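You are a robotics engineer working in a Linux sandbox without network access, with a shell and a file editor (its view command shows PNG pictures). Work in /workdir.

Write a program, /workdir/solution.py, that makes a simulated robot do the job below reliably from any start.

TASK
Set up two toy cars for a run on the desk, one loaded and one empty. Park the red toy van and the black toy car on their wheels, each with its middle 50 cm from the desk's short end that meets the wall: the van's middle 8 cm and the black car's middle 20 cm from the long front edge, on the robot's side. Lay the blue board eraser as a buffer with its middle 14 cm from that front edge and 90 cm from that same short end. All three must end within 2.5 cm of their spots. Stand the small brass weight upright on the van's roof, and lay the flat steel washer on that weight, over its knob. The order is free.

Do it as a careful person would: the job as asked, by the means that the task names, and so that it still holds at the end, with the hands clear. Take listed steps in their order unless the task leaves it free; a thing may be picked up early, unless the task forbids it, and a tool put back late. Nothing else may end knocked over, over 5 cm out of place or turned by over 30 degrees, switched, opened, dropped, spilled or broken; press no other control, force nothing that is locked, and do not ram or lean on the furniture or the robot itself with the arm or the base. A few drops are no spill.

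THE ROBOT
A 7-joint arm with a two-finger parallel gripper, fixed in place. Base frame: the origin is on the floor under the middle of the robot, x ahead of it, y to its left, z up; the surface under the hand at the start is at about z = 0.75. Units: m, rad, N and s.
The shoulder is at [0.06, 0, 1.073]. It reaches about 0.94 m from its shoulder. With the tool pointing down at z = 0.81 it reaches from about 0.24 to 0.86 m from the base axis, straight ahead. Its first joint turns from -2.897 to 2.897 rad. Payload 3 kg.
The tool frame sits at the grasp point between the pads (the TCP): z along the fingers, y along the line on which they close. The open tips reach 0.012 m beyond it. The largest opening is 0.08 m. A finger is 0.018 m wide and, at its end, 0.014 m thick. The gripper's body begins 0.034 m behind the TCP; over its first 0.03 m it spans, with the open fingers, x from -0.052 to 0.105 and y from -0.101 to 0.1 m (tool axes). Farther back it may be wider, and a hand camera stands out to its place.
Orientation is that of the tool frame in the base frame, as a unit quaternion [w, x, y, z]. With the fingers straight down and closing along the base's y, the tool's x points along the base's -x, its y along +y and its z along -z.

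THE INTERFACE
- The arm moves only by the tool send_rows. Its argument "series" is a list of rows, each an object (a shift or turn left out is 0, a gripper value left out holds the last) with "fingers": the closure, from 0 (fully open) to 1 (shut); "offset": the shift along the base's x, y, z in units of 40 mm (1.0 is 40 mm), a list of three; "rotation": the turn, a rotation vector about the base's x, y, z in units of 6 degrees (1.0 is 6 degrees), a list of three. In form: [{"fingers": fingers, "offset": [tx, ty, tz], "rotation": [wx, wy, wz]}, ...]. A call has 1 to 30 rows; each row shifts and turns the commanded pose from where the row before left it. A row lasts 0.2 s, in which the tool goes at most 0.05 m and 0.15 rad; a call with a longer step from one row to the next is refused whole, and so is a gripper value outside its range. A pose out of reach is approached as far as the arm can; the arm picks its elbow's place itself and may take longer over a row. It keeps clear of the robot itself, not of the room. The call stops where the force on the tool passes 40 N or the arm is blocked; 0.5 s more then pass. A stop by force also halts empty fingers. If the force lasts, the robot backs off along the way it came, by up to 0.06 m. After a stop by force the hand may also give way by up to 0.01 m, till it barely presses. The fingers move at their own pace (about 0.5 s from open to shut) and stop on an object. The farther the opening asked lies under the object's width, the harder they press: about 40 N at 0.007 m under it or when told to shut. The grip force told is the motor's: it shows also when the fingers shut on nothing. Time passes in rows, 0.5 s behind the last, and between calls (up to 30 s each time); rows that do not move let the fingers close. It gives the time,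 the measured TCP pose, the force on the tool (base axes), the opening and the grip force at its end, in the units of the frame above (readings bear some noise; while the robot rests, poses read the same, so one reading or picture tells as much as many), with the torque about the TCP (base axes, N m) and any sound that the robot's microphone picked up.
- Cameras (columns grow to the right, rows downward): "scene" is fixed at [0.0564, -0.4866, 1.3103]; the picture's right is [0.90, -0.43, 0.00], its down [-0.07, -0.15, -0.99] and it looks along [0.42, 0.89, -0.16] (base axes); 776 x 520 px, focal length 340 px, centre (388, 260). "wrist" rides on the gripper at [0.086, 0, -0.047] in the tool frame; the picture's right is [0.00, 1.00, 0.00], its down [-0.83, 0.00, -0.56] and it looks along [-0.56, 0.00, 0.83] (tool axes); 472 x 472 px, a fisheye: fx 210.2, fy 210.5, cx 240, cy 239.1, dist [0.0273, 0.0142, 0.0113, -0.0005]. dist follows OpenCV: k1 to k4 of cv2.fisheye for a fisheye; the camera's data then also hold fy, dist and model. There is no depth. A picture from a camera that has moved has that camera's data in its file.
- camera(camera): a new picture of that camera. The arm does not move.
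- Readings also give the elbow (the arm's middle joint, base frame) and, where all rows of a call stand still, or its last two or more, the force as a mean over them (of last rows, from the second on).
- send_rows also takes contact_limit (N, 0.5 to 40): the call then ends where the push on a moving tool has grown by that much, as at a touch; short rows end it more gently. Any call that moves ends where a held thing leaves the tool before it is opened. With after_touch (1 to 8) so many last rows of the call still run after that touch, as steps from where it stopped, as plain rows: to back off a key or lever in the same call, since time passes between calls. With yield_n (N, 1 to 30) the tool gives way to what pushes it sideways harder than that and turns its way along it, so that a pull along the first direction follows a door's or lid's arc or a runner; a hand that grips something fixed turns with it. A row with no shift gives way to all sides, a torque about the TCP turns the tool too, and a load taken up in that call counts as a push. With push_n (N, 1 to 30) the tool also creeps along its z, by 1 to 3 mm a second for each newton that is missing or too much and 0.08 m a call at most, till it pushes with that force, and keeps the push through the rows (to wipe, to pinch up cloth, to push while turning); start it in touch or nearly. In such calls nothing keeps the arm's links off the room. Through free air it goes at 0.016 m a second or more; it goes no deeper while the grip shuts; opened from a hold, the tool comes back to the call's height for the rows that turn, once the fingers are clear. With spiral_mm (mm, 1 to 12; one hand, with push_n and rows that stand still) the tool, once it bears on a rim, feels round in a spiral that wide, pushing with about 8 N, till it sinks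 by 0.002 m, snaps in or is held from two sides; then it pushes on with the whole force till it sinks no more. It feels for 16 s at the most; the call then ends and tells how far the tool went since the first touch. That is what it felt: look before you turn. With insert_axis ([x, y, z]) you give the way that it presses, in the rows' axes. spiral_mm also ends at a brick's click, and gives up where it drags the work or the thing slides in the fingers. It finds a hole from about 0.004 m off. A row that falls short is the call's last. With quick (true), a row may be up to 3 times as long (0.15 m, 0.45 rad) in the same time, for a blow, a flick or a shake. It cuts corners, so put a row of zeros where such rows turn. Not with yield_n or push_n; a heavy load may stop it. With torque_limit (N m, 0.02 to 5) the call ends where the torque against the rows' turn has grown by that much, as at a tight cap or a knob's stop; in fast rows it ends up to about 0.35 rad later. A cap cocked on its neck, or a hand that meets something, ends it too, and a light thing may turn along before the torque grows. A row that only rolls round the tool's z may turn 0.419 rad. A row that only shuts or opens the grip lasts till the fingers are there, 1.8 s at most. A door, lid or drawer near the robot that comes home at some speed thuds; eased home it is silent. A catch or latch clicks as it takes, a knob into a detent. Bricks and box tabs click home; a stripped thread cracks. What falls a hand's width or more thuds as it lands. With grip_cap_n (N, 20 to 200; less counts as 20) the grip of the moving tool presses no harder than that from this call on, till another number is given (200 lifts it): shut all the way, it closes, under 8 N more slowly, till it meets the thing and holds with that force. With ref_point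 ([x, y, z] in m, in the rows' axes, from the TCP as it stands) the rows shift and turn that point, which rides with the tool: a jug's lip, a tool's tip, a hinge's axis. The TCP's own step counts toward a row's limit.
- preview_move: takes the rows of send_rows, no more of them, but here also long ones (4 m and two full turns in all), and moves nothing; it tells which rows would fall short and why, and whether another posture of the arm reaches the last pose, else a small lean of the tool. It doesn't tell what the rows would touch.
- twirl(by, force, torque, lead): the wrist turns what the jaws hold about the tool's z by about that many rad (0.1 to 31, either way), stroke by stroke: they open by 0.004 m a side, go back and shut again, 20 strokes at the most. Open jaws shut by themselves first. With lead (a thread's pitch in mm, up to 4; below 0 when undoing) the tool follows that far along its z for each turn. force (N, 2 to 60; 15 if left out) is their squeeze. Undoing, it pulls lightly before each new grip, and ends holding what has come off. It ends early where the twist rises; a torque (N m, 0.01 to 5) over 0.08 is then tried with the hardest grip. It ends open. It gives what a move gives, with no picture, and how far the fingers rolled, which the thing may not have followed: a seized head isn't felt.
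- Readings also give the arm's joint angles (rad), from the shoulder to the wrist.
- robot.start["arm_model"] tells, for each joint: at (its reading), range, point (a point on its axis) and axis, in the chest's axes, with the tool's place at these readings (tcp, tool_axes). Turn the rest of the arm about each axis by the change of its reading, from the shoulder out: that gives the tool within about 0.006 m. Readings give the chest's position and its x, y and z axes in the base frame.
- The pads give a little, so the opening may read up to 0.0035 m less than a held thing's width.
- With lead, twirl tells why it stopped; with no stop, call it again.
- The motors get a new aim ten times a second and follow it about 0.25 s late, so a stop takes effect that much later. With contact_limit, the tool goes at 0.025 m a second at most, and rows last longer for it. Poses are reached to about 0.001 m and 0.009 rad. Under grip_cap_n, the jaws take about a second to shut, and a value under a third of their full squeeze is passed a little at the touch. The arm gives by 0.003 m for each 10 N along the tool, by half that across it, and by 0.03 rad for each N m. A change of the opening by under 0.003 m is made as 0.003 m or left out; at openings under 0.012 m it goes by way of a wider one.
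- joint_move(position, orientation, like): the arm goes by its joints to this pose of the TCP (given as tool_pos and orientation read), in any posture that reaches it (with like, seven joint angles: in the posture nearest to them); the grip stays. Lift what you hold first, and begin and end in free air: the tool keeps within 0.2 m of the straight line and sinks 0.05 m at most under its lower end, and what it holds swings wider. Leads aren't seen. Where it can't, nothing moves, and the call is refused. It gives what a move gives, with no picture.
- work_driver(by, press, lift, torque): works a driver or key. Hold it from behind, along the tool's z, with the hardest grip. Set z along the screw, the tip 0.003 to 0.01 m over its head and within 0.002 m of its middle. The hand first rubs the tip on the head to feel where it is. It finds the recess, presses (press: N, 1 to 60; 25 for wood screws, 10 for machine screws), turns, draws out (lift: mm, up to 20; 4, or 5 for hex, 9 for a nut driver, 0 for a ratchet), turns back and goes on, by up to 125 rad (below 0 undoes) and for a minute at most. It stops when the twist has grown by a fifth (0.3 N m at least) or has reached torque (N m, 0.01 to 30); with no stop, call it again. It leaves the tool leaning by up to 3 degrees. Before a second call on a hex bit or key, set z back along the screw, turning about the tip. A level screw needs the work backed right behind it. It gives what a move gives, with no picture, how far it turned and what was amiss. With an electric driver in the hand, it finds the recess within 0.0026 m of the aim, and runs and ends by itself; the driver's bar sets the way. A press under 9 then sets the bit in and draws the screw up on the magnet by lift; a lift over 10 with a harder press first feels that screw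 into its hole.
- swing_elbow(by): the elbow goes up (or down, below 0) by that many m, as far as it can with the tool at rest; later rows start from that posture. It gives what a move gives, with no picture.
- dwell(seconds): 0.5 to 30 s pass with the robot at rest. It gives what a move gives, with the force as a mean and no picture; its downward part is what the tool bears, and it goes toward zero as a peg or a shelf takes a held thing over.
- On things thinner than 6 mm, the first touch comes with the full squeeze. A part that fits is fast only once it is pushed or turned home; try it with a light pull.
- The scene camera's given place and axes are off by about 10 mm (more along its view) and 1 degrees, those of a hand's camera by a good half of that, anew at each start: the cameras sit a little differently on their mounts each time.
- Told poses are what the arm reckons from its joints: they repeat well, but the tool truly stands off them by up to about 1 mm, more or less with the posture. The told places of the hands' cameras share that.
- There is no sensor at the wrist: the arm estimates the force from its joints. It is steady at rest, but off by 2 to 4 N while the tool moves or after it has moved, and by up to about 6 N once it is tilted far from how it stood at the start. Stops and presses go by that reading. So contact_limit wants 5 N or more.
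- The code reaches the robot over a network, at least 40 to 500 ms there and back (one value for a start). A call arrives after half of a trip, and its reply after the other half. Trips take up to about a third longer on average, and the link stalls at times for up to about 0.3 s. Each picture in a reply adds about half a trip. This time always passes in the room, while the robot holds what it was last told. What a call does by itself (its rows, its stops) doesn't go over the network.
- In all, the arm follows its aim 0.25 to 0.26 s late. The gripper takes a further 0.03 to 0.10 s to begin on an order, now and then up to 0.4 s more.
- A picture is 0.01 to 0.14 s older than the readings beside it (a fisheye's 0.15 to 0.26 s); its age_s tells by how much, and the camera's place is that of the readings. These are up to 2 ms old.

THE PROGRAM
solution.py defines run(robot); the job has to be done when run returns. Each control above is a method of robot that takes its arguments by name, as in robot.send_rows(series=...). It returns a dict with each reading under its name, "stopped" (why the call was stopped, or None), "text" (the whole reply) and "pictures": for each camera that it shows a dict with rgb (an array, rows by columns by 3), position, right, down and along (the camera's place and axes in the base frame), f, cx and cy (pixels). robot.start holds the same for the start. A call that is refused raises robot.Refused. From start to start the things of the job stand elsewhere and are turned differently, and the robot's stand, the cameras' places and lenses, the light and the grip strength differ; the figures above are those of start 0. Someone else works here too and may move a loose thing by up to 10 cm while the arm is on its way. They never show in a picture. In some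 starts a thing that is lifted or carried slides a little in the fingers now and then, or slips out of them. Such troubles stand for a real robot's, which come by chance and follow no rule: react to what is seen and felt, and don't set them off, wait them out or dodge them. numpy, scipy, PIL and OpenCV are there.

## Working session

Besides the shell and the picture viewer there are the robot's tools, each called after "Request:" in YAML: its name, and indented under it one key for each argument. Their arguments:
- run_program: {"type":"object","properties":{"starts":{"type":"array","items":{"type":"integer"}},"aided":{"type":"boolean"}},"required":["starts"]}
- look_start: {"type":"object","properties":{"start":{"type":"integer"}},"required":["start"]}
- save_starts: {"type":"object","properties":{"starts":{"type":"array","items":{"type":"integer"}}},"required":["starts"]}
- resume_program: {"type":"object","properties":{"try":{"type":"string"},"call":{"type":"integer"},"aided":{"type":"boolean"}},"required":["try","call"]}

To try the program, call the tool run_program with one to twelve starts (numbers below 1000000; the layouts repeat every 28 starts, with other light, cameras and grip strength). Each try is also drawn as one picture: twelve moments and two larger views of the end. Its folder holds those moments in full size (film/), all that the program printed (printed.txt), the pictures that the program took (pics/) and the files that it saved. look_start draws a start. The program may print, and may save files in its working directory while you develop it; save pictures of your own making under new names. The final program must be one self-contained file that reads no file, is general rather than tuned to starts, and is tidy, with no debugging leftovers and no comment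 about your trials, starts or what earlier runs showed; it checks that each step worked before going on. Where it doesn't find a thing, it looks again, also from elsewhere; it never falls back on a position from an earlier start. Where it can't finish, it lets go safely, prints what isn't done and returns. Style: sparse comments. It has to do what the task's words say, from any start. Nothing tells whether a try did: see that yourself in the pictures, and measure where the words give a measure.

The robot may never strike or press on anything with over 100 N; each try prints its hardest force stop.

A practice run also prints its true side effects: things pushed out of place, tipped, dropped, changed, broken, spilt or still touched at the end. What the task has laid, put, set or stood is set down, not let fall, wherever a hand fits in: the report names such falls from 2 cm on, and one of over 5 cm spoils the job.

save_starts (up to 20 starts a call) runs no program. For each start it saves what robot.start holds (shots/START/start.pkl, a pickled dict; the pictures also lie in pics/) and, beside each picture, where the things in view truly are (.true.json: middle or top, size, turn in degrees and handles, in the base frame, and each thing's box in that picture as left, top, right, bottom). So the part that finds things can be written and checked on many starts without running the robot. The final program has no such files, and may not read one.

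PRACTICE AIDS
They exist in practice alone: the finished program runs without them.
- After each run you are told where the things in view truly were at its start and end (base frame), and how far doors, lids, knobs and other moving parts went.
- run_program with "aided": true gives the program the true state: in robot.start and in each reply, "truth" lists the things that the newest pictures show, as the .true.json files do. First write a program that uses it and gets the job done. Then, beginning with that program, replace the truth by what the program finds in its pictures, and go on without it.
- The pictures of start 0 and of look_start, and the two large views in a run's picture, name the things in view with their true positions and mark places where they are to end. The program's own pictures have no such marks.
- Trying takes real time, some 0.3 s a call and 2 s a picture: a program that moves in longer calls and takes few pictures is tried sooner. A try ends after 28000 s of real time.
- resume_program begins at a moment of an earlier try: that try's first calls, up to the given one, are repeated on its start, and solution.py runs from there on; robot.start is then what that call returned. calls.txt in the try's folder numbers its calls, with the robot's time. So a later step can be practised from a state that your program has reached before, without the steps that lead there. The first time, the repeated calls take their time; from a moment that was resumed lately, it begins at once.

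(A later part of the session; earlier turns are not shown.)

```bash
cd /workdir; grep -v -E "^(chest|elbow|ft_t|time_s|tool_pos|orient|wrist_f|gripper_w|finger_f|joint ang)" runs/004_start0/printed.txt | head -48 | cut -c1-200
```

```text
move [0.3, 0.4, 1.0] [0.3004, 0.3997, 1.0001] [0.0, -0.383, 0.924, -0.001] None 3.1 F [0.6, -0.4, -1.3] w 0.08 0.1 q [0.637, -0.159, 0.391, 2.435, 0.077, 0.857, 0.187]
move [0.3, 0.4, 0.8] [0.2999, 0.4006, 0.8008] [0.0, -0.383, 0.924, -0.001] None 4.9 F [0.4, -1.4, -0.1] w 0.0321 0.1 q [0.689, 0.344, 0.291, 2.485, -0.3, 0.34, 0.464]
step [0, 0, 0] [0.2999, 0.4003, 0.8008] [0.0, -0.382, 0.924, -0.001] None 5.6 F [0.4, -1.5, -0.5] w 0.0321 0.0 q [0.689, 0.344, 0.291, 2.487, -0.3, 0.339, 0.464]
step [0, 0, 0] [0.2988, 0.4008, 0.8007] [0.0, -0.382, 0.924, -0.001] None 7.1 F [0.2, -1.4, -0.3] w 0.0321 0.1 q [0.691, 0.344, 0.291, 2.487, -0.3, 0.339, 0.468]
step [0, 0, 0] [0.2989, 0.4007, 0.8007] [0.0, -0.382, 0.924, -0.001] None 7.9 F [0.3, -1.5, -0.4] w 0.0321 0.0 q [0.691, 0.344, 0.291, 2.487, -0.3, 0.339, 0.468]
step [0.0003, 0, 0] [0.2989, 0.4007, 0.8007] [0.0, -0.382, 0.924, -0.001] None 8.6 F [0.4, -1.3, -0.5] w 0.0321 0.1 q [0.691, 0.344, 0.291, 2.487, -0.3, 0.339, 0.468]
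step [0.0003, 0, 0] [0.3002, 0.4012, 0.8007] [0.0, -0.382, 0.924, -0.001] None 9.4 F [0.3, -1.5, -1.1] w 0.0321 0.1 q [0.689, 0.346, 0.291, 2.484, -0.3, 0.342, 0.464]
step [0.0003, 0, 0] [0.3002, 0.4012, 0.8007] [0.0, -0.382, 0.924, -0.001] None 10.1 F [0.5, -1.3, -1.2] w 0.0321 0.1 q [0.689, 0.346, 0.291, 2.484, -0.3, 0.34, 0.464]
step [0.0003, 0, 0] [0.3002, 0.4012, 0.8007] [0.0, -0.382, 0.924, -0.001] None 10.9 F [0.5, -1.5, -1.2] w 0.0321 0.0 q [0.689, 0.346, 0.291, 2.484, -0.3, 0.34, 0.464]
step [0.0003, 0, 0] [0.3002, 0.4012, 0.8007] [0.0, -0.382, 0.924, -0.001] None 11.7 F [0.5, -1.3, -1.1] w 0.0321 0.0 q [0.689, 0.346, 0.291, 2.484, -0.3, 0.34, 0.464]
step [0, -0.001, 0] [0.3013, 0.3997, 0.8008] [0.0, -0.382, 0.924, -0.001] None 12.4 F [0.9, -0.9, -1.3] w 0.0321 0.0 q [0.686, 0.344, 0.291, 2.487, -0.3, 0.339, 0.461]
step [0, -0.001, 0] [0.3007, 0.3986, 0.8008] [0.0, -0.382, 0.924, -0.001] None 13.2 F [1.0, -0.6, -0.9] w 0.0321 0.1 q [0.686, 0.342, 0.291, 2.489, -0.3, 0.339, 0.461]
step [0, -0.001, 0] [0.3004, 0.3978, 0.801] [0.0, -0.382, 0.924, -0.001] None 13.9 F [0.8, -1.1, -0.4] w 0.0321 0.1 q [0.686, 0.34, 0.291, 2.492, -0.3, 0.337, 0.461]
step [0, -0.001, 0] [0.3015, 0.3972, 0.8006] [0.0, -0.382, 0.924, -0.001] None 14.7 F [0.7, -1.0, -0.4] w 0.0321 0.1 q [0.682, 0.34, 0.291, 2.492, -0.298, 0.337, 0.459]
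move [0.3, 0.4, 0.768] [0.2991, 0.3997, 0.7682] [0.0, -0.383, 0.924, -0.001] None 15.4 F [-0.1, -0.5, -1.0] w 0.0321 0.1 q [0.742, 0.438, 0.225, 2.461, -0.368, 0.271, 0.518]
step [0, 0, -0.0005] [0.2993, 0.3997, 0.7621] [0.0, -0.382, 0.924, -0.001] stopped in row 16: the force on the tool changed by as much as was asked; the commanded pose now lies on the row's line, as f
joints allow a turn about the tool's z of: [2.618, -4.712]
stopped in row 16: the force on the tool changed by as much as was asked; the commanded pose now lies on the row's line, as far along as the tool got
step [0, 0, 0] [0.2993, 0.3997, 0.7621] [0.0, -0.383, 0.924, -0.001] None 20.4 F [-0.1, -0.7, -1.0] w 0.0321 0.0 q [0.752, 0.456, 0.213, 2.456, -0.379, 0.258, 0.525]
step [0, 0, 0.0004] [0.2993, 0.3997, 0.7621] [0.0, -0.383, 0.924, -0.001] None 21.1 F [0.0, -0.5, -1.1] w 0.0321 0.1 q [0.752, 0.456, 0.213, 2.456, -0.379, 0.258, 0.525]
step [0, 0, 0.0004] [0.2992, 0.3998, 0.7634] [0.0, -0.382, 0.924, -0.001] None 21.9 F [-0.5, -0.7, -1.5] w 0.0321 0.0 q [0.75, 0.452, 0.215, 2.456, -0.377, 0.26, 0.525]
step [0, 0, 0.0004] [0.2992, 0.3999, 0.7633] [0.0, -0.382, 0.924, -0.001] None 22.7 F [-0.4, -0.5, -1.6] w 0.0321 0.0 q [0.75, 0.454, 0.215, 2.456, -0.377, 0.26, 0.525]
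step [0, 0, 0.0004] [0.2992, 0.3999, 0.7633] [0.0, -0.382, 0.924, -0.001] None 23.4 F [-0.6, -0.6, -1.7] w 0.0321 0.1 q [0.75, 0.452, 0.215, 2.456, -0.377, 0.26, 0.525]
step [0, 0, 0.0004] [0.2993, 0.3997, 0.7642] [0.0, -0.382, 0.924, -0.001] None 24.2 F [-0.3, -0.3, -2.1] w 0.0321 0.1 q [0.749, 0.45, 0.216, 2.457, -0.375, 0.262, 0.524]
step [0, 0, -0.0004] [0.2993, 0.3998, 0.7642] [0.0, -0.382, 0.924, -0.001] None 24.9 F [-0.4, -0.5, -1.9] w 0.0321 0.0 q [0.749, 0.45, 0.216, 2.457, -0.375, 0.262, 0.524]
step [0, 0, -0.0004] [0.2992, 0.3999, 0.7631] [0.0, -0.383, 0.924, -0.001] None 25.7 F [-0.1, -0.2, -2.1] w 0.0321 0.1 q [0.75, 0.454, 0.215, 2.456, -0.377, 0.26, 0.525]
step [0, 0, -0.0004] [0.2992, 0.3999, 0.7631] [0.0, -0.382, 0.924, -0.001] None 26.4 F [-0.3, -0.5, -2.1] w 0.0321 0.0 q [0.75, 0.452, 0.215, 2.456, -0.377, 0.26, 0.525]
step [0, 0, -0.0004] [0.2995, 0.3999, 0.7623] [0.0, -0.382, 0.924, -0.001] None 27.2 F [0.4, -0.6, -1.1] w 0.0321 0.0 q [0.752, 0.456, 0.213, 2.456, -0.379, 0.258, 0.525]
step [0, 0, -0.0004] [0.2994, 0.3999, 0.7622] [0.0, -0.382, 0.924, -0.001] None 27.9 F [0.4, -0.6, -1.1] w 0.0321 0.0 q [0.752, 0.456, 0.211, 2.456, -0.379, 0.258, 0.527]
step [0, 0, -0.0004] [0.2994, 0.3999, 0.7623] [0.0, -0.382, 0.924, -0.001] None 28.7 F [0.2, -0.8, -1.4] w 0.0321 0.0 q [0.752, 0.456, 0.211, 2.456, -0.379, 0.258, 0.527]
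step [0, 0, -0.0004] [0.2995, 0.3999, 0.7622] [0.0, -0.382, 0.924, 0.0] None 29.5 F [0.1, -1.3, 1.2] w 0.0321 0.0 q [0.75, 0.457, 0.215, 2.456, -0.377, 0.257, 0.524]
move [0.3, 0.4, 0.8] [0.2995, 0.3993, 0.7988] [0.0, -0.385, 0.923, 0.0] None 30.2 F [1.3, -0.6, -1.3] w 0.0321 0.0 q [0.686, 0.349, 0.293, 2.489, -0.307, 0.333, 0.463]
move [0.18, 0.43, 0.8] [0.1804, 0.4299, 0.7997] [0.003, 0.177, 0.984, 0.001] None 32.6 F [0.5, -0.6, -0.6] w 0.0321 0.0 q [1.173, 0.297, 0.103, 2.56, -0.124, 0.288, 1.745]
move [0.18, 0.43, 0.8] [0.1795, 0.4301, 0.8006] [-0.004, 0.381, 0.924, 0.002] None 34.0 F [-0.4, 1.2, -1.4] w 0.0321 0.0 q [1.395, 0.291, -0.079, 2.562, 0.105, 0.286, 2.002]
joints allow a turn about the tool's z of: [0.524, -6.283]
move [0.3, 0.4, 0.85] [0.3007, 0.4005, 0.8496] [0.0, -0.383, 0.924, 0.001] None 37.1 F [-0.1, 0.7, -0.5] w 0.0321 0.0 q [0.965, 0.188, 0.061, 2.512, -0.021, 0.443, 0.257]
move [0.6, 0.15, 0.9] [0.5996, 0.149, 0.8993] [-0.001, 0.82, -0.572, -0.001] None 39.9 F [1.1, 0.1, -1.6] w 0.0321 0.0 q [0.37, 0.283, -0.099, 2.183, 0.047, 0.677, -1.688]
move [0.6, 0.15, 0.82] [0.5997, 0.1507, 0.8205] [-0.001, 0.996, 0.088, 0.0] None 42.6 F [0.9, -0.3, -0.8] w 0.0321 0.1 q [0.113, 0.456, 0.15, 2.176, -0.131, 0.517, -2.957]
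move [0.6, 0.15, 0.82] [0.5997, 0.1507, 0.82] [0.0, 0.924, 0.382, 0.001] None 44.2 F [0.5, -0.6, -0.6] w 0.0321 0.1 q [0.014, 0.468, 0.244, 2.173, -0.22, 0.522, -3.501]
joints allow a turn about the tool's z of: [6.283, -0.698]
move [0.6, 0.15, 0.95] [0.6, 0.1486, 0.9495] [0.0, 0.988, -0.151, -0.002] None 46.5 F [1.0, -0.1, -1.1] w 0.0321 0.1 q [0.117, 0.194, 0.154, 2.157, -0.038, 0.796, -2.543]
10 0.762 would fall short: row 1 (row 1: the arm is stretched; short by 0.036 m and 0.017 rad; no clear posture reaches the last pose from here)
10 0.82 would fall short: row 1 (row 1: the arm is stretched; short by 0.028 m and 0.017 rad; no clear posture reaches the last pose from here)
10 0.87 would fall short: row 1 (row 1: the arm is stretched; short by 0.025 m and 0.017 rad; no clear posture reaches the last pose from here; it does with the tool turned by [0.244, -0.454, 0.07] ra
15 0.762 would fall short: row 1 (row 1: the arm is stretched; short by 0.025 m and 0.017 rad; no clear posture reaches the last pose from here)
15 0.82 would fall short: row 1 (row 1: the arm is stretched; short by 0.015 m and 0.017 rad; no clear posture reaches the last pose from here)
15 0.87 would fall short: row 1 (row 1: the arm is stretched; short by 0.011 m and 0.0 rad; no clear posture reaches the last pose from here; it does with the tool turned by [0.244, -0.454, 0.105] rad
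20 0.762 would fall short: row 1 (row 1: the arm is stretched; short by 0.014 m and 0.017 rad; no clear posture reaches the last pose from here)
```

```bash
cd /workdir; cat > solution.py <<'E'
import pickle, time
import numpy as np, cv2
from scipy.spatial.transform import Rotation as Rot

def quat(q): return Rot.from_quat([q[1],q[2],q[3],q[0]]).as_matrix()
DOWN=np.diag([-1.,1,-1])
def ori(yaw,tilt=0):
    return Rot.from_euler('ZY',[yaw,tilt],degrees=True).as_matrix()@DOWN
def dirv(a): return np.array([np.cos(np.radians(a)),np.sin(np.radians(a))])
class Lost(Exception): pass
class Arm:
    def __init__(s,robot):
        s.robot=robot; s.r=robot.start; s.p=np.array(s.r['tool_pos']); s.yaw=0.; s.tilt=0.; s.R=quat(s.r['orientation']); s.log=[]; s.T={}; s.upd(s.r)
    def upd(s,r):
        for t in r.get('truth',[]): s.T[t['name']]=t
    def send(s,rows,**kw):
        r=s.robot.send_rows(series=rows,**kw); s.r=r
        if r['stopped']:
            print('   STOP',r['stopped'][:150],r['tool_pos'],r['wrist_force'],r['gripper_width'],[k for k in r if 'sound' in k or 'hear' in k])
            s.p=np.array(r['tool_pos']); s.R=quat(r['orientation'])
            if 'force on the tool changed' not in r['stopped']: print(r['text'])
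        return r
    def move(s,p,yaw=None,tilt=None,f=None,step=0.035,**kw):
        yaw=s.yaw if yaw is None else yaw; tilt=s.tilt if tilt is None else tilt
        p=np.array(p,float)
        n=int(max(1,np.ceil(np.linalg.norm(p-s.p)/step),np.ceil(np.hypot(yaw-s.yaw,tilt-s.tilt)/7)))
        P=[(s.p+(p-s.p)*t,s.yaw+(yaw-s.yaw)*t,s.tilt+(tilt-s.tilt)*t) for t in np.arange(1,n+1)/n]
        P.append(P[-1])
        for i in range(0,len(P),30):
            rows=[]
            for q,y,t in P[i:i+30]:
                R=ori(y,t); rows.append({'offset':list((q-s.p)/0.04),'rotation':list(np.degrees(Rot.from_matrix(R@s.R.T).as_rotvec())/6)})
                if f is not None: rows[-1]['fingers']=f
                s.p,s.R,s.yaw,s.tilt=q,R,y,t
            r=s.send(rows,**kw)
            if r['stopped']:
                s.yaw+=(np.degrees(np.arctan2(-s.R[0,1],s.R[1,1]))-s.yaw+180)%360-180
                s.tilt=np.degrees(np.arcsin(s.R[2,0]))
                return False
        return True
    def grip(s,w):
        s.send([{'fingers':float(np.clip(1-w/0.08,0,1))},{},{}]); return s.r['gripper_width']
    def shot(s,tag):
        r=s.robot.camera(camera='wrist'); s.upd(r)
        s.log.append(dict(tag=tag,pic=r['pictures']['wrist'],truth=r['truth'],all=dict(s.T),pos=s.r['tool_pos'],quat=s.r['orientation'],w=s.r['gripper_width'],yaw=s.yaw,tilt=s.tilt))
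    def fly(s,p,yaw,tilt=0,z=0.96,f=None):
        s.move([*s.p[:2],max(z,s.p[2])]); s.move([*p[:2],max(z,p[2])],yaw,tilt,f=f); s.move(p)

def run(robot):
    A=Arm(robot)
    try: job(A)
    finally: pickle.dump(A.log,open('log.pkl','wb'))

def job(A):
    D=A.T['oak desk']; v=dirv(45);u=dirv(-45); c=np.array(D['centre'][:2])-v*D['size'][0]/2-u*D['size'][1]/2
    W=lambda a,b:c+a*u+b*v
    U=lambda p:np.array([(p[:2]-c)@u,(p[:2]-c)@v])
    A.shot('start')
    A.move([*A.p[:2],max(A.p[2],0.98)])
    for a,b,y in [(0.33,0.10,135),(0.45,0.03,45),(0.58,0.26,200),(0.70,0.03,45),(0.78,0.15,-30),(0.92,0.2,45),(0.95,0.03,45),(1.12,0.05,20),(1.15,0.14,135),(0.95,0.30,180)]:
        A.move([*(W(a,b)+0.086*dirv(y)),0.975],y); A.shot('survey')
    pos=lambda n:np.array(A.T[n]['centre'])
    def say(tag,n):
        t=A.T[n]; print(tag,n,t['centre'],t['yaw'],t['tilt'],t['foot_top_z'],'rel',np.round((np.array(t['centre'])-A.r['tool_pos'])*1000,1),'w',A.r['gripper_width'],A.r['finger_force'],'t',A.r['time_s'])
    def nearmic(p): return np.linalg.norm(U(p)-[0.675,0.318])<0.2
    def look(n,yaw,tilt=0):
        p=pos(n); first=True
        if n=='black toy car': vs=[(0.0,yaw,tilt,0.88),(0.03,yaw,tilt,0.84)]
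        elif nearmic(p): vs=[(0.0,yaw,0,0.85),(0,yaw,0,0.81)]
        else: vs=[(0.03,yaw+(70 if yaw<90 else -70),0,0.85),(0.07,yaw,0,0.815),(0.02,yaw,0,0.81)]
        for d,y,t,z in vs:
            q=[*(p[:2]+d*dirv(y)),z]
            if first: A.fly(q,y,t,f=0)
            else: A.move(q,y,t)
            first=False; A.shot('look '+n)
        say('look',n)
        return np.linalg.norm(pos(n)-p)<0.004
    def pick(n,yawf,z,w,tilt=0):
        for _ in range(3):
            if look(n,yawf(),tilt): break
            print('MOVED',n)
        p=pos(n); y=yawf()
        A.move([*p[:2],0.80],y,tilt,f=1-w/0.08); A.shot('pre '+n)
        if n=='washer':
            A.move([*p[:2],0.767]);A.move([*p[:2],0.758],step=0.0005,contact_limit=5); A.move(A.p+[0,0,0.0003])
        else: A.move([*p[:2],z],step=0.005,contact_limit=10)
        A.shot('down '+n); say('down',n)
        A.grip(0); A.shot('grip '+n); say('grip',n)
        return A.r['tool_pos'][2]
    def carry(n,z0,g,yaw,h):
        ok=A.move([*A.p[:2],z0+h],step=0.015); A.shot('lift '+n); say('lift',n)
        if not ok: return False
        a=U(A.p);b=U(g)
        if n=='black toy car': way=[(W(0.88,0.15),135),(W(0.52,0.13),135)]
        else: way=[(W(a[0],min(a[1],0.13)),A.yaw)]
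        for q,y in way+[(g,yaw)]:
            ok=A.move([*q,z0+h],y,step=0.025); A.shot('carry '+n); say('carry',n)
            if not ok: return False
        return True
    def place(n,z,w,touch=True):
        A.move([*A.p[:2],z+0.008],step=0.01); A.shot('over '+n); say('over',n)
        A.move([*A.p[:2],z-(0.003 if touch else 0)],step=0.0007,contact_limit=5); A.shot('set '+n); say('set',n)
        A.grip(A.r['gripper_width']+0.005); A.grip(w); A.shot('open '+n);say('open',n)
        A.move(A.p+[0,0,0.045],step=0.01); A.shot('up '+n); say('up',n)
    def lost(n):
        A.robot.dwell(seconds=1.5);A.shot('lost '+n); say('LOST',n); A.move(A.p+[0,0,0.05],f=0);A.shot('lost '+n); say('LOST',n)
    def near(a,ref): return (a-ref+90)%180-90+ref
    n='red toy van'
    for _ in range(3):
        z=pick(n,lambda:near(A.T[n]['yaw'],45),0.766,0.055)
        if carry(n,z,W(0.5,0.08),-45,0.036): place(n,z,0.05); break
        lost(n)
    n='black toy car'
    for _ in range(3):
        z=pick(n,lambda:near(A.T[n]['yaw'],150),0.7675,0.048,30)
        if carry(n,z,W(0.5,0.2),135,0.036): place(n,z,0.05); break
        lost(n)
    van=lambda:pos('red toy van')[:2]-0.008*dirv(A.T['red toy van']['yaw'])
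    n='twenty gram weight'
    for _ in range(3):
        z=pick(n,lambda:45,0.764,0.04)
        if carry(n,z,van(),45,0.036): place(n,z+0.024,0.035); break
        lost(n)
    n='washer'
    for _ in range(3):
        z=pick(n,lambda:45,0.762,0.04)
        if carry(n,z,pos('twenty gram weight')[:2],45,0.05): place(n,z+0.024+0.012,0.04,False); break
        lost(n)
    g=van()
    for d,y in((0.08,45),(0.0,135),(0.0,-30)):
        A.move([*(g+d*dirv(y)),0.83],y,f=0); A.shot('stack')
    n='board eraser'
    for _ in range(3):
        z=pick(n,lambda:near(A.T[n]['yaw'],45),0.768,0.07)
        if carry(n,z,W(0.9,0.14),45,0.02): place(n,z,0.065); break
        lost(n)
    for a,b,y in [(0.9,0.03,45),(0.5,0.03,45)]:
        A.fly([*(W(a,b)+0.086*dirv(y)),0.92],y,f=0); A.shot('end')
    for n in('red toy van','black toy car','board eraser','twenty gram weight','washer'): say('end',n); print(U(pos(n)))
E
```

```text
(no output)
```

Request:
run_program:
  starts: [0]
  aided: true

```text
start 0: the program ran to its end; ended at 252 s after 206 calls; force stops 0; side effects: none; picture: runs/005_start0/film.png
truly, at the start (base frame, m): red toy van middle [0.663, 0.165, 0.764], turned 45.0 degrees; oak desk middle [0.787, 0.313, 0.375], turned 45.0 degrees; black toy car middle [0.833, 0.302, 0.762], turned -17.0 degrees; board eraser middle [0.54, 0.136, 0.764], turned 45.0 degrees; twenty gram weight middle [0.575, 0.04, 0.758], turned 24.0 degrees; washer middle [0.719, -0.035, 0.751], turned -76.0 degrees; microphone mute key middle [0.575, 0.44, 0.925], slid to -0.0 (shut 0.0, open 0.002); microphone head middle [0.575, 0.44, 0.87], turned to -0.0 degrees (shut 0.0, open 35.0); portable drive middle [0.742, 0.265, 0.761], turned 124.0 degrees; blue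 toy car middle [0.685, 0.349, 0.762], turned -56.0 degrees; desk microphone middle [0.575, 0.44, 0.8], turned 45.0 degrees
truly, at the end (base frame, m): red toy van middle [0.283, 0.397, 0.764], turned -45.0 degrees; oak desk middle [0.787, 0.313, 0.375], turned 45.0 degrees; black toy car middle [0.403, 0.701, 0.762], turned 108.0 degrees; board eraser middle [0.54, 0.136, 0.764], turned 45.0 degrees; twenty gram weight middle [0.575, 0.04, 0.758], turned 24.0 degrees; washer middle [0.719, -0.035, 0.751], turned -76.0 degrees; microphone mute key middle [0.574, 0.439, 0.925], slid to -0.0 (shut 0.0, open 0.002); microphone head middle [0.575, 0.439, 0.87], turned to 0.8 degrees (shut 0.0, open 35.0); desk microphone middle [0.575, 0.439, 0.8], turned 45.0 degrees; kit leaflet middle [0.478, 0.563, 0.751], its own corners [[0.489, 0.473, 0.75], [0.567, 0.543, 0.751], [0.468, 0.653, 0.75], [0.39, 0.583, 0.75]], 100% lying open; top right desk drawer middle [0.508, 0.373, 0.614], slid to 0.0 (shut 0.0, open 0.4); blue toy car middle [0.685, 0.349, 0.762], turned -56.0 degrees; white bottle cap middle [0.69, 0.477, 0.76], turned 45.0 degrees; microphone cord middle [0.656, 0.57, 0.781]
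truly, parts that move: microphone mute key slides from 0 (shut) to 2 (open) mm: -0 at the start, -0 to -0 on the way, -0 at the end; microphone head turns from 0 (shut) to 35 (open) degrees: -0 at the start, -0 to 0.8 on the way, 0.8 at the end; top left desk drawer slides from 0 (shut) to 400 (open) mm: 0 at the start, 0 to 0 on the way, 0 at the end; phone home key slides from 0 (shut) to 2 (open) mm: -0 at the start, -0 to -0 on the way, -0 at the end; top right desk drawer slides from 0 (shut) to 400 (open) mm: 0 at the start, 0 to 0 on the way, 0 at the end; blue car rear right wheel turns from 0 (shut) to 360 (open) degrees: 2.1 at the start, 2.1 to 2.1 on the way, 2.1 at the end; red van rear left wheel turns from 0 (shut) to 360 (open) degrees: 0 at the start, -6.1 to 0 on the way, -6.1 at the end; red van front left wheel turns from 0 (shut) to 360 (open) degrees: 0 at the start, -2.8 to 0 on the way, -2.8 at the end
 washer [0.719, -0.035, 0.751] -76.0 0 [0.75, 0.752] rel [ -6.   82.5 -33.1] w 0.0 30.8 t 184.0
lift washer [0.719, -0.035, 0.751] -76.0 0 [0.75, 0.752] rel [  -5.8   82.2 -108.9] w 0.0 31.0 t 186.1
carry washer [0.719, -0.035, 0.751] -76.0 0 [0.75, 0.752] rel [  -5.8   82.1 -108.8] w 0.0 30.8 t 187.1
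carry washer [0.719, -0.035, 0.751] -76.0 0 [0.75, 0.752] rel [ 138.7    7.8 -108.6] w 0.0 31.0 t 189.3
over washer [0.719, -0.035, 0.751] -76.0 0 [0.75, 0.752] rel [ 138.4    7.7 -103.1] w 0.0 30.9 t 190.4
set washer [0.719, -0.035, 0.751] -76.0 0 [0.75, 0.752] rel [138.1   7.1 -94.6] w 0.0 31.7 t 193.7
open washer [0.719, -0.035, 0.751] -76.0 0 [0.75, 0.752] rel [138.1   7.1 -94.6] w 0.0401 0.1 t 196.2
up washer [0.719, -0.035, 0.751] -76.0 0 [0.75, 0.752] rel [ 138.3    7.3 -139.6] w 0.0401 0.1 t 198.1
look board eraser [0.54, 0.136, 0.764] 45.0 0 [0.75, 0.778] rel [-19.5  70.5 -71.4] w 0.08 0.2 t 223.1
down board eraser [0.54, 0.136, 0.764] 45.0 0 [0.75, 0.778] rel [ -5.   83.5 -29.4] w 0.0699 0.1 t 226.4
grip board eraser [0.54, 0.136, 0.764] 45.0 0 [0.75, 0.778] rel [ -5.   83.5 -29.5] w 0.0 30.7 t 228.0
lift board eraser [0.54, 0.136, 0.764] 45.0 0 [0.75, 0.778] rel [ -5.2  84.1 -74.7] w 0.0 31.0 t 229.7
carry board eraser [0.54, 0.136, 0.764] 45.0 0 [0.75, 0.778] rel [ -5.3  84.1 -74.6] w 0.0 31.1 t 230.7
carry board eraser [0.54, 0.136, 0.764] 45.0 0 [0.75, 0.778] rel [-72.5  65.  -74.5] w 0.0 31.5 t 232.2
over board eraser [0.54, 0.136, 0.764] 45.0 0 [0.75, 0.778] rel [-72.6  64.9 -62.5] w 0.0 31.0 t 233.4
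set board eraser [0.54, 0.136, 0.764] 45.0 0 [0.75, 0.778] rel [-72.9  65.2 -51.7] w 0.0 31.0 t 237.4
open board eraser [0.54, 0.136, 0.764] 45.0 0 [0.75, 0.778] rel [-72.9  65.3 -51.7] w 0.065 0.0 t 240.4
up board eraser [0.54, 0.136, 0.764] 45.0 0 [0.75, 0.778] rel [-72.6  64.7 -96.4] w 0.065 0.1 t 242.3
end red toy van [0.283, 0.397, 0.764] -45.0 0 [0.753, 0.774] rel [ -29.9   60.  -181.1] w 0.08 0.1 t 251.6
[0.49922121 0.08151515]
end black toy car [0.403, 0.701, 0.762] 108.0 0 [0.753, 0.77] rel [  90.1  364.  -183.1] w 0.08 0.1 t 251.6
[0.36911356 0.38132843]
end board eraser [0.54, 0.136, 0.764] 45.0 0 [0.75, 0.778] rel [ 227.1 -201.  -181.1] w 0.08 0.1 t 251.6
[0.86550253 0.07868672]
end twenty gram weight [0.575, 0.04, 0.758] 24.0 0 [0.75, 0.767] rel [ 262.1 -297.  -187.1] w 0.08 0.1 t 251.6
[0.95813351 0.03555321]
end washer [0.719, -0.035, 0.751] -76.0 0 [0.75, 0.752] rel [ 406.1 -372.  -194.1] w 0.08 0.1 t 251.6
[1.1129899  0.08434358]
```

```bash
cd /workdir; head -48 runs/005_start0/printed.txt | cut -c1-220
```

```text
look red toy van [0.663, 0.165, 0.764] 45.0 0 [0.753, 0.774] rel [-15.4 -14.6 -45.9] w 0.08 0.0 t 46.1
down red toy van [0.663, 0.165, 0.764] 45.0 0 [0.753, 0.774] rel [-1.5 -0.5 -1.9] w 0.0549 0.0 t 49.4
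grip red toy van [0.664, 0.165, 0.764] 45.0 0 [0.753, 0.774] rel [-0.4 -0.5 -1.7] w 0.0283 39.9 t 50.9
lift red toy van [0.664, 0.164, 0.8] 45.0 0 [0.789, 0.81] rel [ 0.1 -1.2 -1.5] w 0.0283 40.1 t 52.3
carry red toy van [0.624, 0.125, 0.799] 45.0 0 [0.789, 0.809] rel [-0.4 -1.1 -2.1] w 0.0283 39.9 t 53.8
carry red toy van [0.284, 0.396, 0.799] -45.0 0 [0.789, 0.81] rel [-0.2  0.3 -2.6] w 0.0283 40.3 t 58.4
over red toy van [0.284, 0.397, 0.772] -45.0 0 [0.761, 0.782] rel [-0.4  1.  -1.8] w 0.0283 40.8 t 59.9
   STOP stopped in row 13: the force on the tool changed by as much as was asked; the commanded pose now lies on the row's line, as far along as the tool got [0.284, 0.3958, 0.7657] [-0.5, 0.8, -1.7] 0.0283 []
set red toy van [0.283, 0.397, 0.764] -45.0 0 [0.753, 0.774] rel [-1.   1.2 -1.7] w 0.0283 40.0 t 63.2
open red toy van [0.283, 0.397, 0.764] -45.0 0 [0.753, 0.774] rel [-1.   1.2 -1.7] w 0.0503 0.0 t 65.8
up red toy van [0.283, 0.397, 0.764] -45.0 0 [0.753, 0.774] rel [ -0.9   1.1 -46.1] w 0.0503 0.0 t 67.6
look black toy car [0.833, 0.302, 0.762] -17.0 0 [0.753, 0.77] rel [ 28.8 -10.1 -78.5] w 0.08 0.0 t 79.8
down black toy car [0.833, 0.302, 0.762] -17.0 0 [0.753, 0.77] rel [-0.1 -1.2 -5.6] w 0.0481 0.0 t 83.4
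grip black toy car [0.833, 0.303, 0.762] -17.0 0 [0.753, 0.77] rel [-0.1 -0.3 -5.6] w 0.0287 40.5 t 84.9
lift black toy car [0.833, 0.303, 0.797] -17.0 0 [0.789, 0.806] rel [ 0.  -0.3 -6.4] w 0.0287 40.0 t 86.3
carry black toy car [0.601, 0.177, 0.798] -45.0 0 [0.789, 0.806] rel [ 0.3 -0.3 -6.3] w 0.0287 39.8 t 89.4
   STOP stopped in row 11: the held thing left the tool; the commanded pose is now the measured one [0.4159, 0.3427, 0.8038] [0.7, 0.3, -1.5] 0.0 []
time_s: 92.1
tool_pos: [0.4159, 0.3427, 0.8038]
orientation: [0.099, 0.891, -0.371, 0.243]
wrist_force: [0.7, 0.3, -1.5]
ft_torque: [-0.1, -0.18, -0.04]
gripper_width: 0.0
finger_force: 29.2
joint angles: [1.562, 0.511, -0.663, 2.344, -0.452, 0.515, -0.993]
elbow: [0.113, 0.211, 1.3169]
joints allow a turn about the tool's z of: [4.014, -2.967]
chest position: [0.0001, -0.0, 1.0728]
chest axes: [[1.0, 0.0001, 0.0], [-0.0001, 1.0, 0.0], [0.0, 0.0, 1.0]]
stopped in row 11: the held thing left the tool; the commanded pose is now the measured one
carry black toy car [0.485, 0.452, 0.764] 102.0 9 [0.753, 0.774] rel [ 69.1 109.3 -39.8] w 0.0 29.2 t 92.1
LOST black toy car [0.411, 0.677, 0.762] 108.0 0 [0.753, 0.77] rel [ -4.9 334.3 -41.8] w 0.0 29.2 t 92.1
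LOST black toy car [0.403, 0.701, 0.762] 108.0 0 [0.753, 0.77] rel [-12.8 359.  -91.1] w 0.08 0.1 t 95.5
look black toy car [0.403, 0.701, 0.762] 108.0 0 [0.753, 0.77] rel [   2.2   53.8 -104.2] w 0.08 0.1 t 102.3
down black toy car [0.403, 0.701, 0.762] 108.0 0 [0.753, 0.77] rel [ -7.8  82.9 -31.8] w 0.0481 0.1 t 106.0
grip black toy car [0.403, 0.701, 0.762] 108.0 0 [0.753, 0.77] rel [ -7.7  82.9 -31.9] w 0.0 28.3 t 107.4
lift black toy car [0.403, 0.701, 0.762] 108.0 0 [0.753, 0.77] rel [ -7.7  82.7 -94.5] w 0.0 28.8 t 109.2
carry black toy car [0.403, 0.701, 0.762] 108.0 0 [0.753, 0.77] rel [-205.4  607.1  -94.3] w 0.0 28.6 t 114.7
carry black toy car [0.403, 0.701, 0.762] 108.0 0 [0.753, 0.77] rel [ 63.6 367.3 -94.7] w 0.0 28.0 t 118.5
carry black toy car [0.403, 0.701, 0.762] 108.0 0 [0.753, 0.77] rel [ 28.1 303.6 -94. ] w 0.0 28.7 t 120.1
over black toy car [0.403, 0.701, 0.762] 108.0 0 [0.753, 0.77] rel [ 27.6 303.5 -66.1] w 0.0 28.7 t 121.7
set black toy car [0.403, 0.701, 0.762] 108.0 0 [0.753, 0.77] rel [ 27.9 303.3 -55.7] w 0.0 28.3 t 125.7
open black toy car [0.403, 0.701, 0.762] 108.0 0 [0.753, 0.77] rel [ 27.9 303.3 -55.8] w 0.05 0.0 t 128.7
up black toy car [0.403, 0.701, 0.762] 108.0 0 [0.753, 0.77] rel [  27.5  304.  -100. ] w 0.05 0.0 t 130.5
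look twenty gram weight [0.575, 0.04, 0.758] 24.0 0 [0.75, 0.767] rel [-21.3  69.  -78.4] w 0.08 0.1 t 141.4
down twenty gram weight [0.575, 0.04, 0.758] 24.0 0 [0.75, 0.767] rel [ -7.5  83.1 -32.3] w 0.0401 0.0 t 144.8
grip twenty gram weight [0.575, 0.04, 0.758] 24.0 0 [0.75, 0.767] rel [ -7.5  83.  -32.3] w 0.0 31.2 t 146.3
lift twenty gram weight [0.575, 0.04, 0.758] 24.0 0 [0.75, 0.767] rel [ -7.   82.8 -95.1] w 0.0 30.9 t 148.1
```

```bash
cd /workdir; sed -n '60,90p' runs/005_start0/calls.txt | cut -c1-200; python3 - <<'E'
import pickle,cv2,numpy as np
L=pickle.load(open('runs/005_start0/log.pkl','rb'))
ims=[]
for i,e in enumerate(L):
    if 'black' in e['tag'] and len(ims)<12:
        im=e['pic']['rgb'][:,:,::-1].copy(); cv2.putText(im,f"{i} {e['tag']}",(5,20),0,0.6,(0,255,0),1); ims.append(im[:420]); print(i,e['tag'],e['pos'],e['yaw'],e['tilt'])
cv2.imwrite('tmp/w.png',np.vstack([np.hstack(ims[i*4:i*4+4]) for i in range(3)]))
E
```

```text
60 81.2 s camera
61 83.4 s send_rows
62 83.5 s camera
63 84.9 s send_rows
64 85.0 s camera
65 86.3 s send_rows
66 86.4 s camera
67 89.4 s send_rows
68 89.4 s camera
69 92.1 s send_rows
70 92.2 s camera
71 94.3 s dwell
72 94.3 s camera
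73 95.5 s send_rows
74 95.6 s camera
75 97.2 s send_rows
76 99.9 s send_rows
77 101.3 s send_rows
78 101.3 s camera
79 102.3 s send_rows
80 102.3 s camera
81 103.7 s send_rows
82 103.8 s camera
83 106.0 s send_rows
84 106.0 s camera
85 107.4 s send_rows
86 107.5 s camera
87 109.2 s send_rows
88 109.3 s camera
89 114.7 s send_rows
90 114.7 s camera
24 look black toy car [0.8331, 0.303, 0.88] 163.0 30.0
25 look black toy car [0.8042, 0.3121, 0.8405] 163.0 30.0
26 pre black toy car [0.833, 0.303, 0.7998] 163.0 30.0
27 down black toy car [0.8331, 0.3032, 0.7676] 163.0 30.0
28 grip black toy car [0.8331, 0.3033, 0.7676] 163.0 30.0
29 lift black toy car [0.833, 0.3033, 0.8034] 163.0 30.0
30 carry black toy car [0.6007, 0.1773, 0.8043] 135.0 30.0
31 carry black toy car [0.4159, 0.3427, 0.8038] 134.8482077923263 30.417398856831706
32 lost black toy car [0.4159, 0.3427, 0.8038] 134.8482077923263 30.417398856831706
33 lost black toy car [0.4158, 0.342, 0.8531] 134.8482077923263 30.417398856831706
34 look black toy car [0.4052, 0.6382, 0.8797] 108.0 30.0
35 look black toy car [0.4008, 0.6472, 0.8662] 108.0 30.0
```

View /workdir/tmp/w.png

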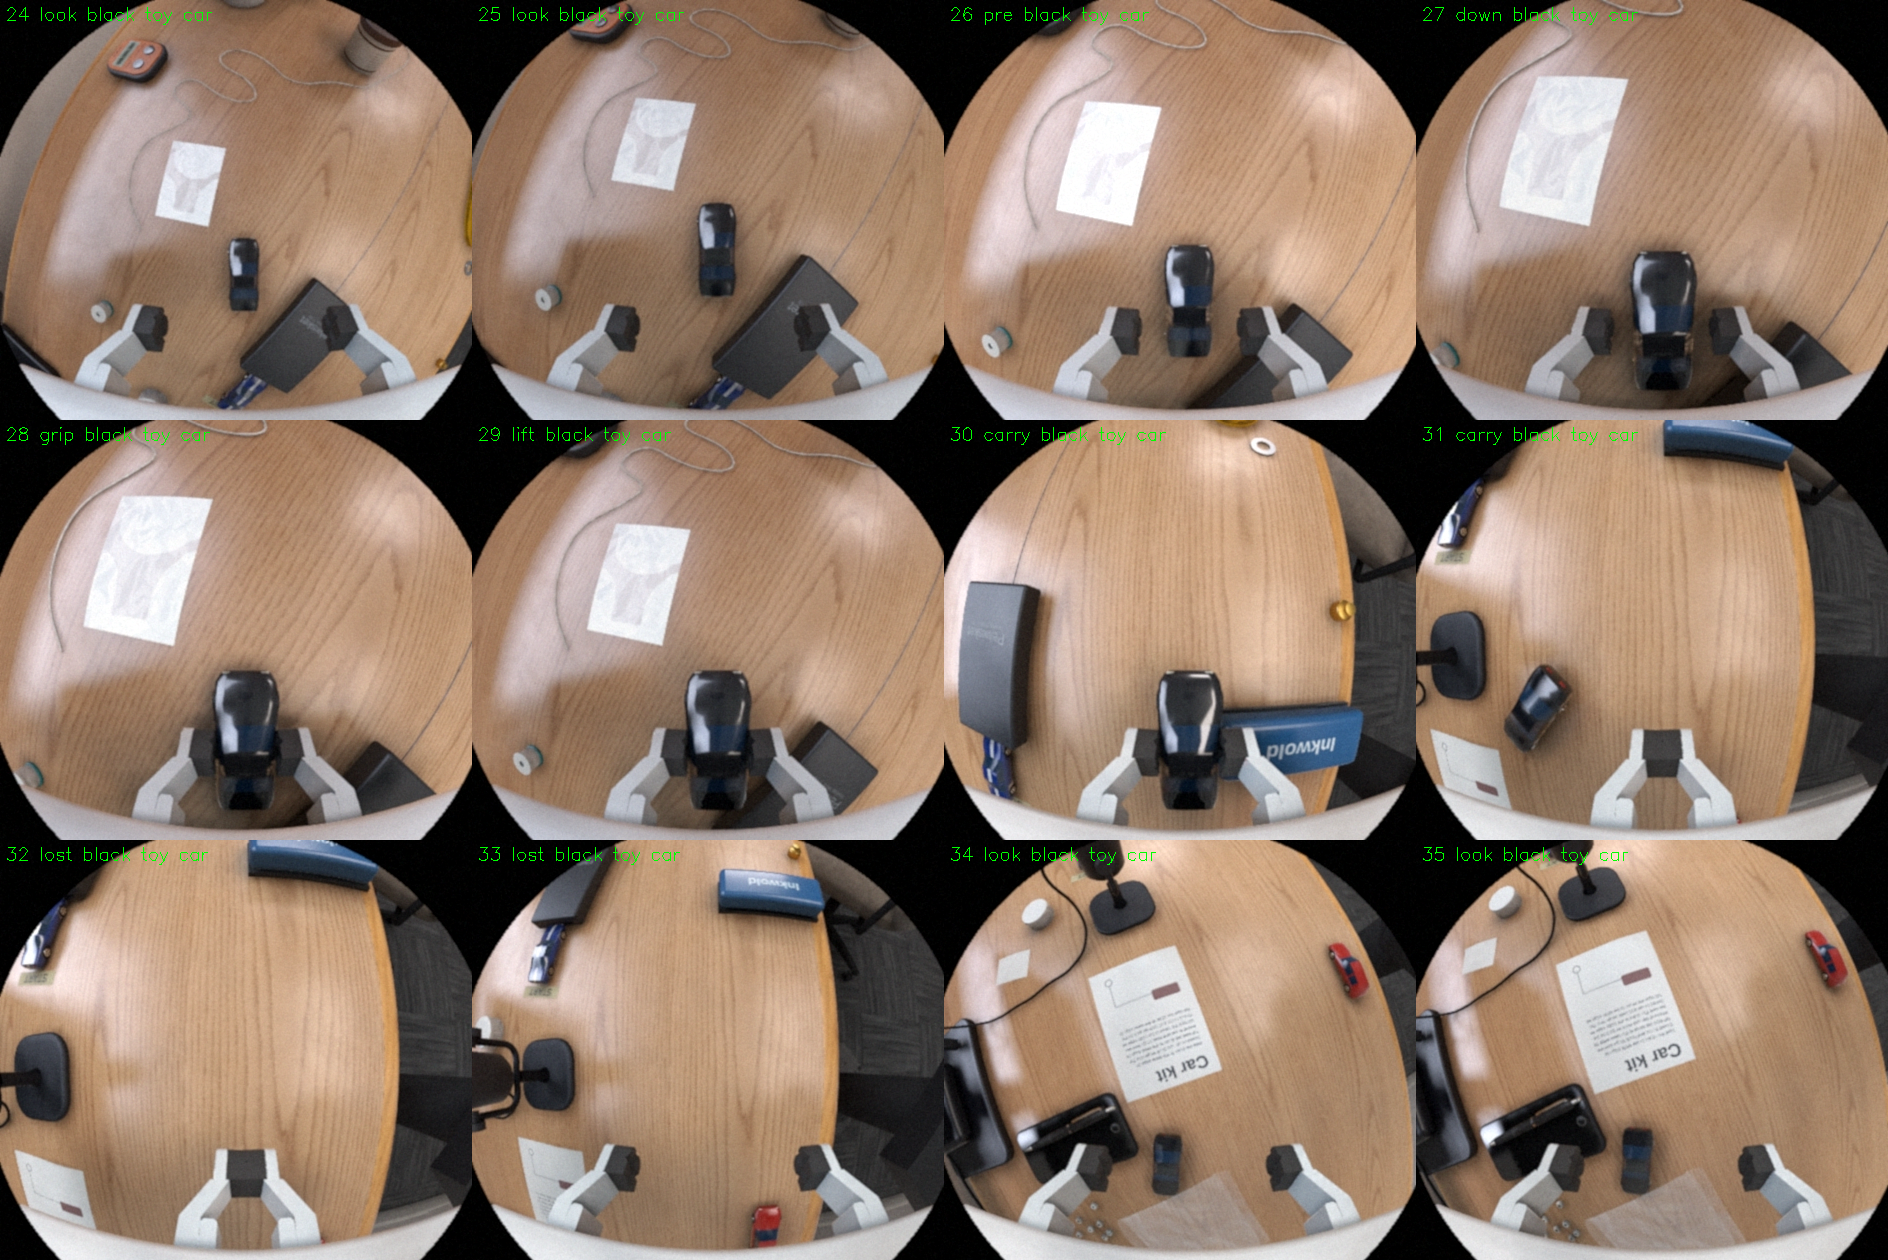

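```bash
cd /workdir; cp solution.py proto1.py; python3 - <<'E'
s=open('proto1.py').read()
s=s[:s.index('def job(A)')]
s+='''
MODE=%r
def job(A):
    A.yaw=163;A.tilt=30;A.R=ori(163,30)
    A.shot('x')
    c=np.array([-0.1276,0.6924]);v=dirv(45);u=dirv(-45);W=lambda a,b:c+a*u+b*v
    n='black toy car'
    def say(tag):
        A.shot(tag);t=A.T[n]; print(tag,t['centre'],t['yaw'],t['tilt'],'rel',np.round((np.array(t['centre'])-A.r['tool_pos'])*1000,1),'w',A.r['gripper_width'],A.r['finger_force'],'t',A.r['time_s'])
    A.grip(MODE['w']); say('grip')
    A.move([*A.p[:2],0.8035],step=0.015); say('lift')
    for i in range(MODE['wait']): A.robot.dwell(seconds=3); say('wait')
    for q,y in [(W(0.88,0.15),135),(W(0.76,0.14),135),(W(0.70,0.14),135),(W(0.64,0.135),135),(W(0.58,0.13),135),(W(0.52,0.13),135),(W(0.5,0.2),135),(W(0.5,0.1),135),(W(0.8,0.1),135)]:
        ok=A.move([*q,0.8035],y,step=0.025); say('carry')
        if not ok or A.T[n]['centre'][2]<0.78: A.robot.dwell(seconds=3); say('end'); break
'''
open('exp_t.py','w').write(s)
open('solution.py','w').write(s.replace('MODE=%r','MODE='+repr(dict(w=0,wait=4))))
E
cat > mk.sh <<'E'
python3 - "$1" <<'P'
import sys
open('solution.py','w').write(open('exp_t.py').read().replace('MODE=%r','MODE='+sys.argv[1]))
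P
E
sed -n '60,66p' runs/005_start0/calls.txt
```

```text
60 81.2 s camera
61 83.4 s send_rows
62 83.5 s camera
63 84.9 s send_rows
64 85.0 s camera
65 86.3 s send_rows
66 86.4 s camera
```

Request:
resume_program:
  try: "005_start0"
  call: 61
  aided: true

```text
start 0: the program ran to its end; ended at 112 s after 23 calls; force stops 0; side effects: none; picture: runs/006_start0/film.png
truly, at the start (base frame, m): red toy van middle [0.663, 0.165, 0.764], turned 45.0 degrees; oak desk middle [0.787, 0.313, 0.375], turned 45.0 degrees; black toy car middle [0.833, 0.302, 0.762], turned -17.0 degrees; board eraser middle [0.54, 0.136, 0.764], turned 45.0 degrees; twenty gram weight middle [0.575, 0.04, 0.758], turned 24.0 degrees; washer middle [0.719, -0.035, 0.751], turned -76.0 degrees; microphone mute key middle [0.575, 0.44, 0.925], slid to -0.0 (shut 0.0, open 0.002); microphone head middle [0.575, 0.44, 0.87], turned to -0.0 degrees (shut 0.0, open 35.0); portable drive middle [0.742, 0.265, 0.761], turned 124.0 degrees; blue toy car middle [0.685, 0.349, 0.762], turned -56.0 degrees; desk microphone middle [0.575, 0.44, 0.8], turned 45.0 degrees
truly, at the end (base frame, m): red toy van middle [0.283, 0.397, 0.764], turned -45.0 degrees; oak desk middle [0.787, 0.313, 0.375], turned 45.0 degrees; black toy car middle [0.438, 0.301, 0.762], turned -22.0 degrees; board eraser middle [0.54, 0.136, 0.764], turned 45.0 degrees; twenty gram weight middle [0.575, 0.04, 0.758], turned 24.0 degrees; washer middle [0.719, -0.035, 0.751], turned -76.0 degrees; desk microphone middle [0.575, 0.44, 0.8], turned 45.0 degrees; microphone head middle [0.575, 0.44, 0.87], turned to -0.0 degrees (shut 0.0, open 35.0); top right desk drawer middle [0.508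, 0.373, 0.614], slid to 0.0 (shut 0.0, open 0.4); blue car rear right wheel middle [0.663, 0.362, 0.756], turned to 2.1 degrees (shut 0.0, open 360.0); kit leaflet middle [0.478, 0.563, 0.751], its own corners [[0.489, 0.473, 0.75], [0.567, 0.543, 0.751], [0.468, 0.653, 0.75], [0.39, 0.583, 0.75]], 100% lying open; blue toy car middle [0.685, 0.349, 0.762], turned -56.0 degrees; blue car front right wheel middle [0.689, 0.324, 0.756], turned to 2.1 degrees (shut 0.0, open 360.0); white bottle cap middle [0.69, 0.477, 0.76], turned 45.0 degrees; portable drive middle [0.742, 0.265, 0.761], turned 124.0 degrees; microphone cord middle [0.653, 0.574, 0.781]
truly, parts that move: microphone mute key slides from 0 (shut) to 2 (open) mm: -0 at the start, -0 to -0 on the way, -0 at the end; microphone head turns from 0 (shut) to 35 (open) degrees: -0 at the start, -0 to -0 on the way, -0 at the end; top left desk drawer slides from 0 (shut) to 400 (open) mm: 0 at the start, 0 to 0 on the way, 0 at the end; phone home key slides from 0 (shut) to 2 (open) mm: -0 at the start, -0 to -0 on the way, -0 at the end; top right desk drawer slides from 0 (shut) to 400 (open) mm: 0 at the start, 0 to 0 on the way, 0 at the end; monitor power key slides from 0 (shut) to 2 (open) mm: -0 at the start, -0 to -0 on the way, -0 at the end; middle right desk drawer slides from 0 (shut) to 400 (open) mm: 0 at the start, 0 to 0 on the way, 0 at the end; black car front left wheel turns from 0 (shut) to 360 (open) degrees: 0 at the start, -0.4 to 34.4 on the way, 34.4 at the end
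grip [0.833, 0.303, 0.762] -17.0 0 rel [ 0.  -0.3 -5.7] w 0.0287 39.7 t 84.9
lift [0.833, 0.303, 0.797] -17.0 0 rel [ 0.1 -0.3 -6.6] w 0.0287 40.0 t 86.3
wait [0.833, 0.303, 0.797] -17.0 0 rel [ 0.1 -0.3 -6.6] w 0.0287 40.0 t 86.3
wait [0.833, 0.303, 0.797] -17.0 0 rel [ 0.1 -0.3 -6.6] w 0.0287 40.0 t 86.3
wait [0.833, 0.303, 0.797] -17.0 0 rel [ 0.1 -0.3 -6.6] w 0.0287 40.0 t 86.3
wait [0.833, 0.303, 0.797] -17.0 0 rel [ 0.1 -0.3 -6.6] w 0.0287 40.0 t 86.3
carry [0.601, 0.176, 0.797] -45.0 0 rel [ 0.3 -0.6 -6.4] w 0.0287 39.8 t 104.0
carry [0.509, 0.255, 0.797] -45.0 0 rel [ 0.2  0.5 -6.4] w 0.0287 40.1 t 105.8
carry [0.467, 0.297, 0.797] -45.0 0 rel [ 0.2  0.5 -6.3] w 0.0287 39.5 t 107.3
   STOP stopped in row 3: the held thing left the tool; the commanded pose is now the measured one [0.4275, 0.3304, 0.8032] [0.4, 0.0, -1.0] 0.0 []
time_s: 108.3
tool_pos: [0.4275, 0.3304, 0.8032]
orientation: [0.099, 0.892, -0.369, 0.241]
wrist_force: [0.4, 0.0, -1.0]
ft_torque: [-0.17, 0.03, 0.16]
gripper_width: 0.0
finger_force: 29.4
joint angles: [1.557, 0.518, -0.691, 2.356, -0.438, 0.487, -1.037]
elbow: [0.1162, 0.2111, 1.316]
joints allow a turn about the tool's z of: [4.014, -2.793]
chest position: [0.0002, -0.0001, 1.0728]
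chest axes: [[1.0, -0.0002, 0.0], [0.0002, 1.0, 0.0], [0.0, 0.0, 1.0]]
stopped in row 3: the held thing left the tool; the commanded pose is now the measured one
carry [0.437, 0.306, 0.764] -52.0 13 rel [  9.5 -24.4 -39.2] w 0.0 29.4 t 108.3
end [0.438, 0.301, 0.762] -22.0 0 rel [ 10.5 -29.4 -41.2] w 0.0 29.4 t 108.3
```

```bash
cd /workdir; sed -i 's/for q,y in \[(W(0.88,0.15),135),.*\]:/for q,y in [(W(0.88,0.15),135),(W(0.52,0.13),135),(W(0.5,0.2),135),(W(0.5,0.1),135),(W(0.8,0.1),135)]:/; s/if .force on the tool changed. not in r\[.stopped.\]: print(r\[.text.\])/pass/' exp_t.py; bash mk.sh "dict(w=0.0275,wait=0)"
```

```text
(no output)
```

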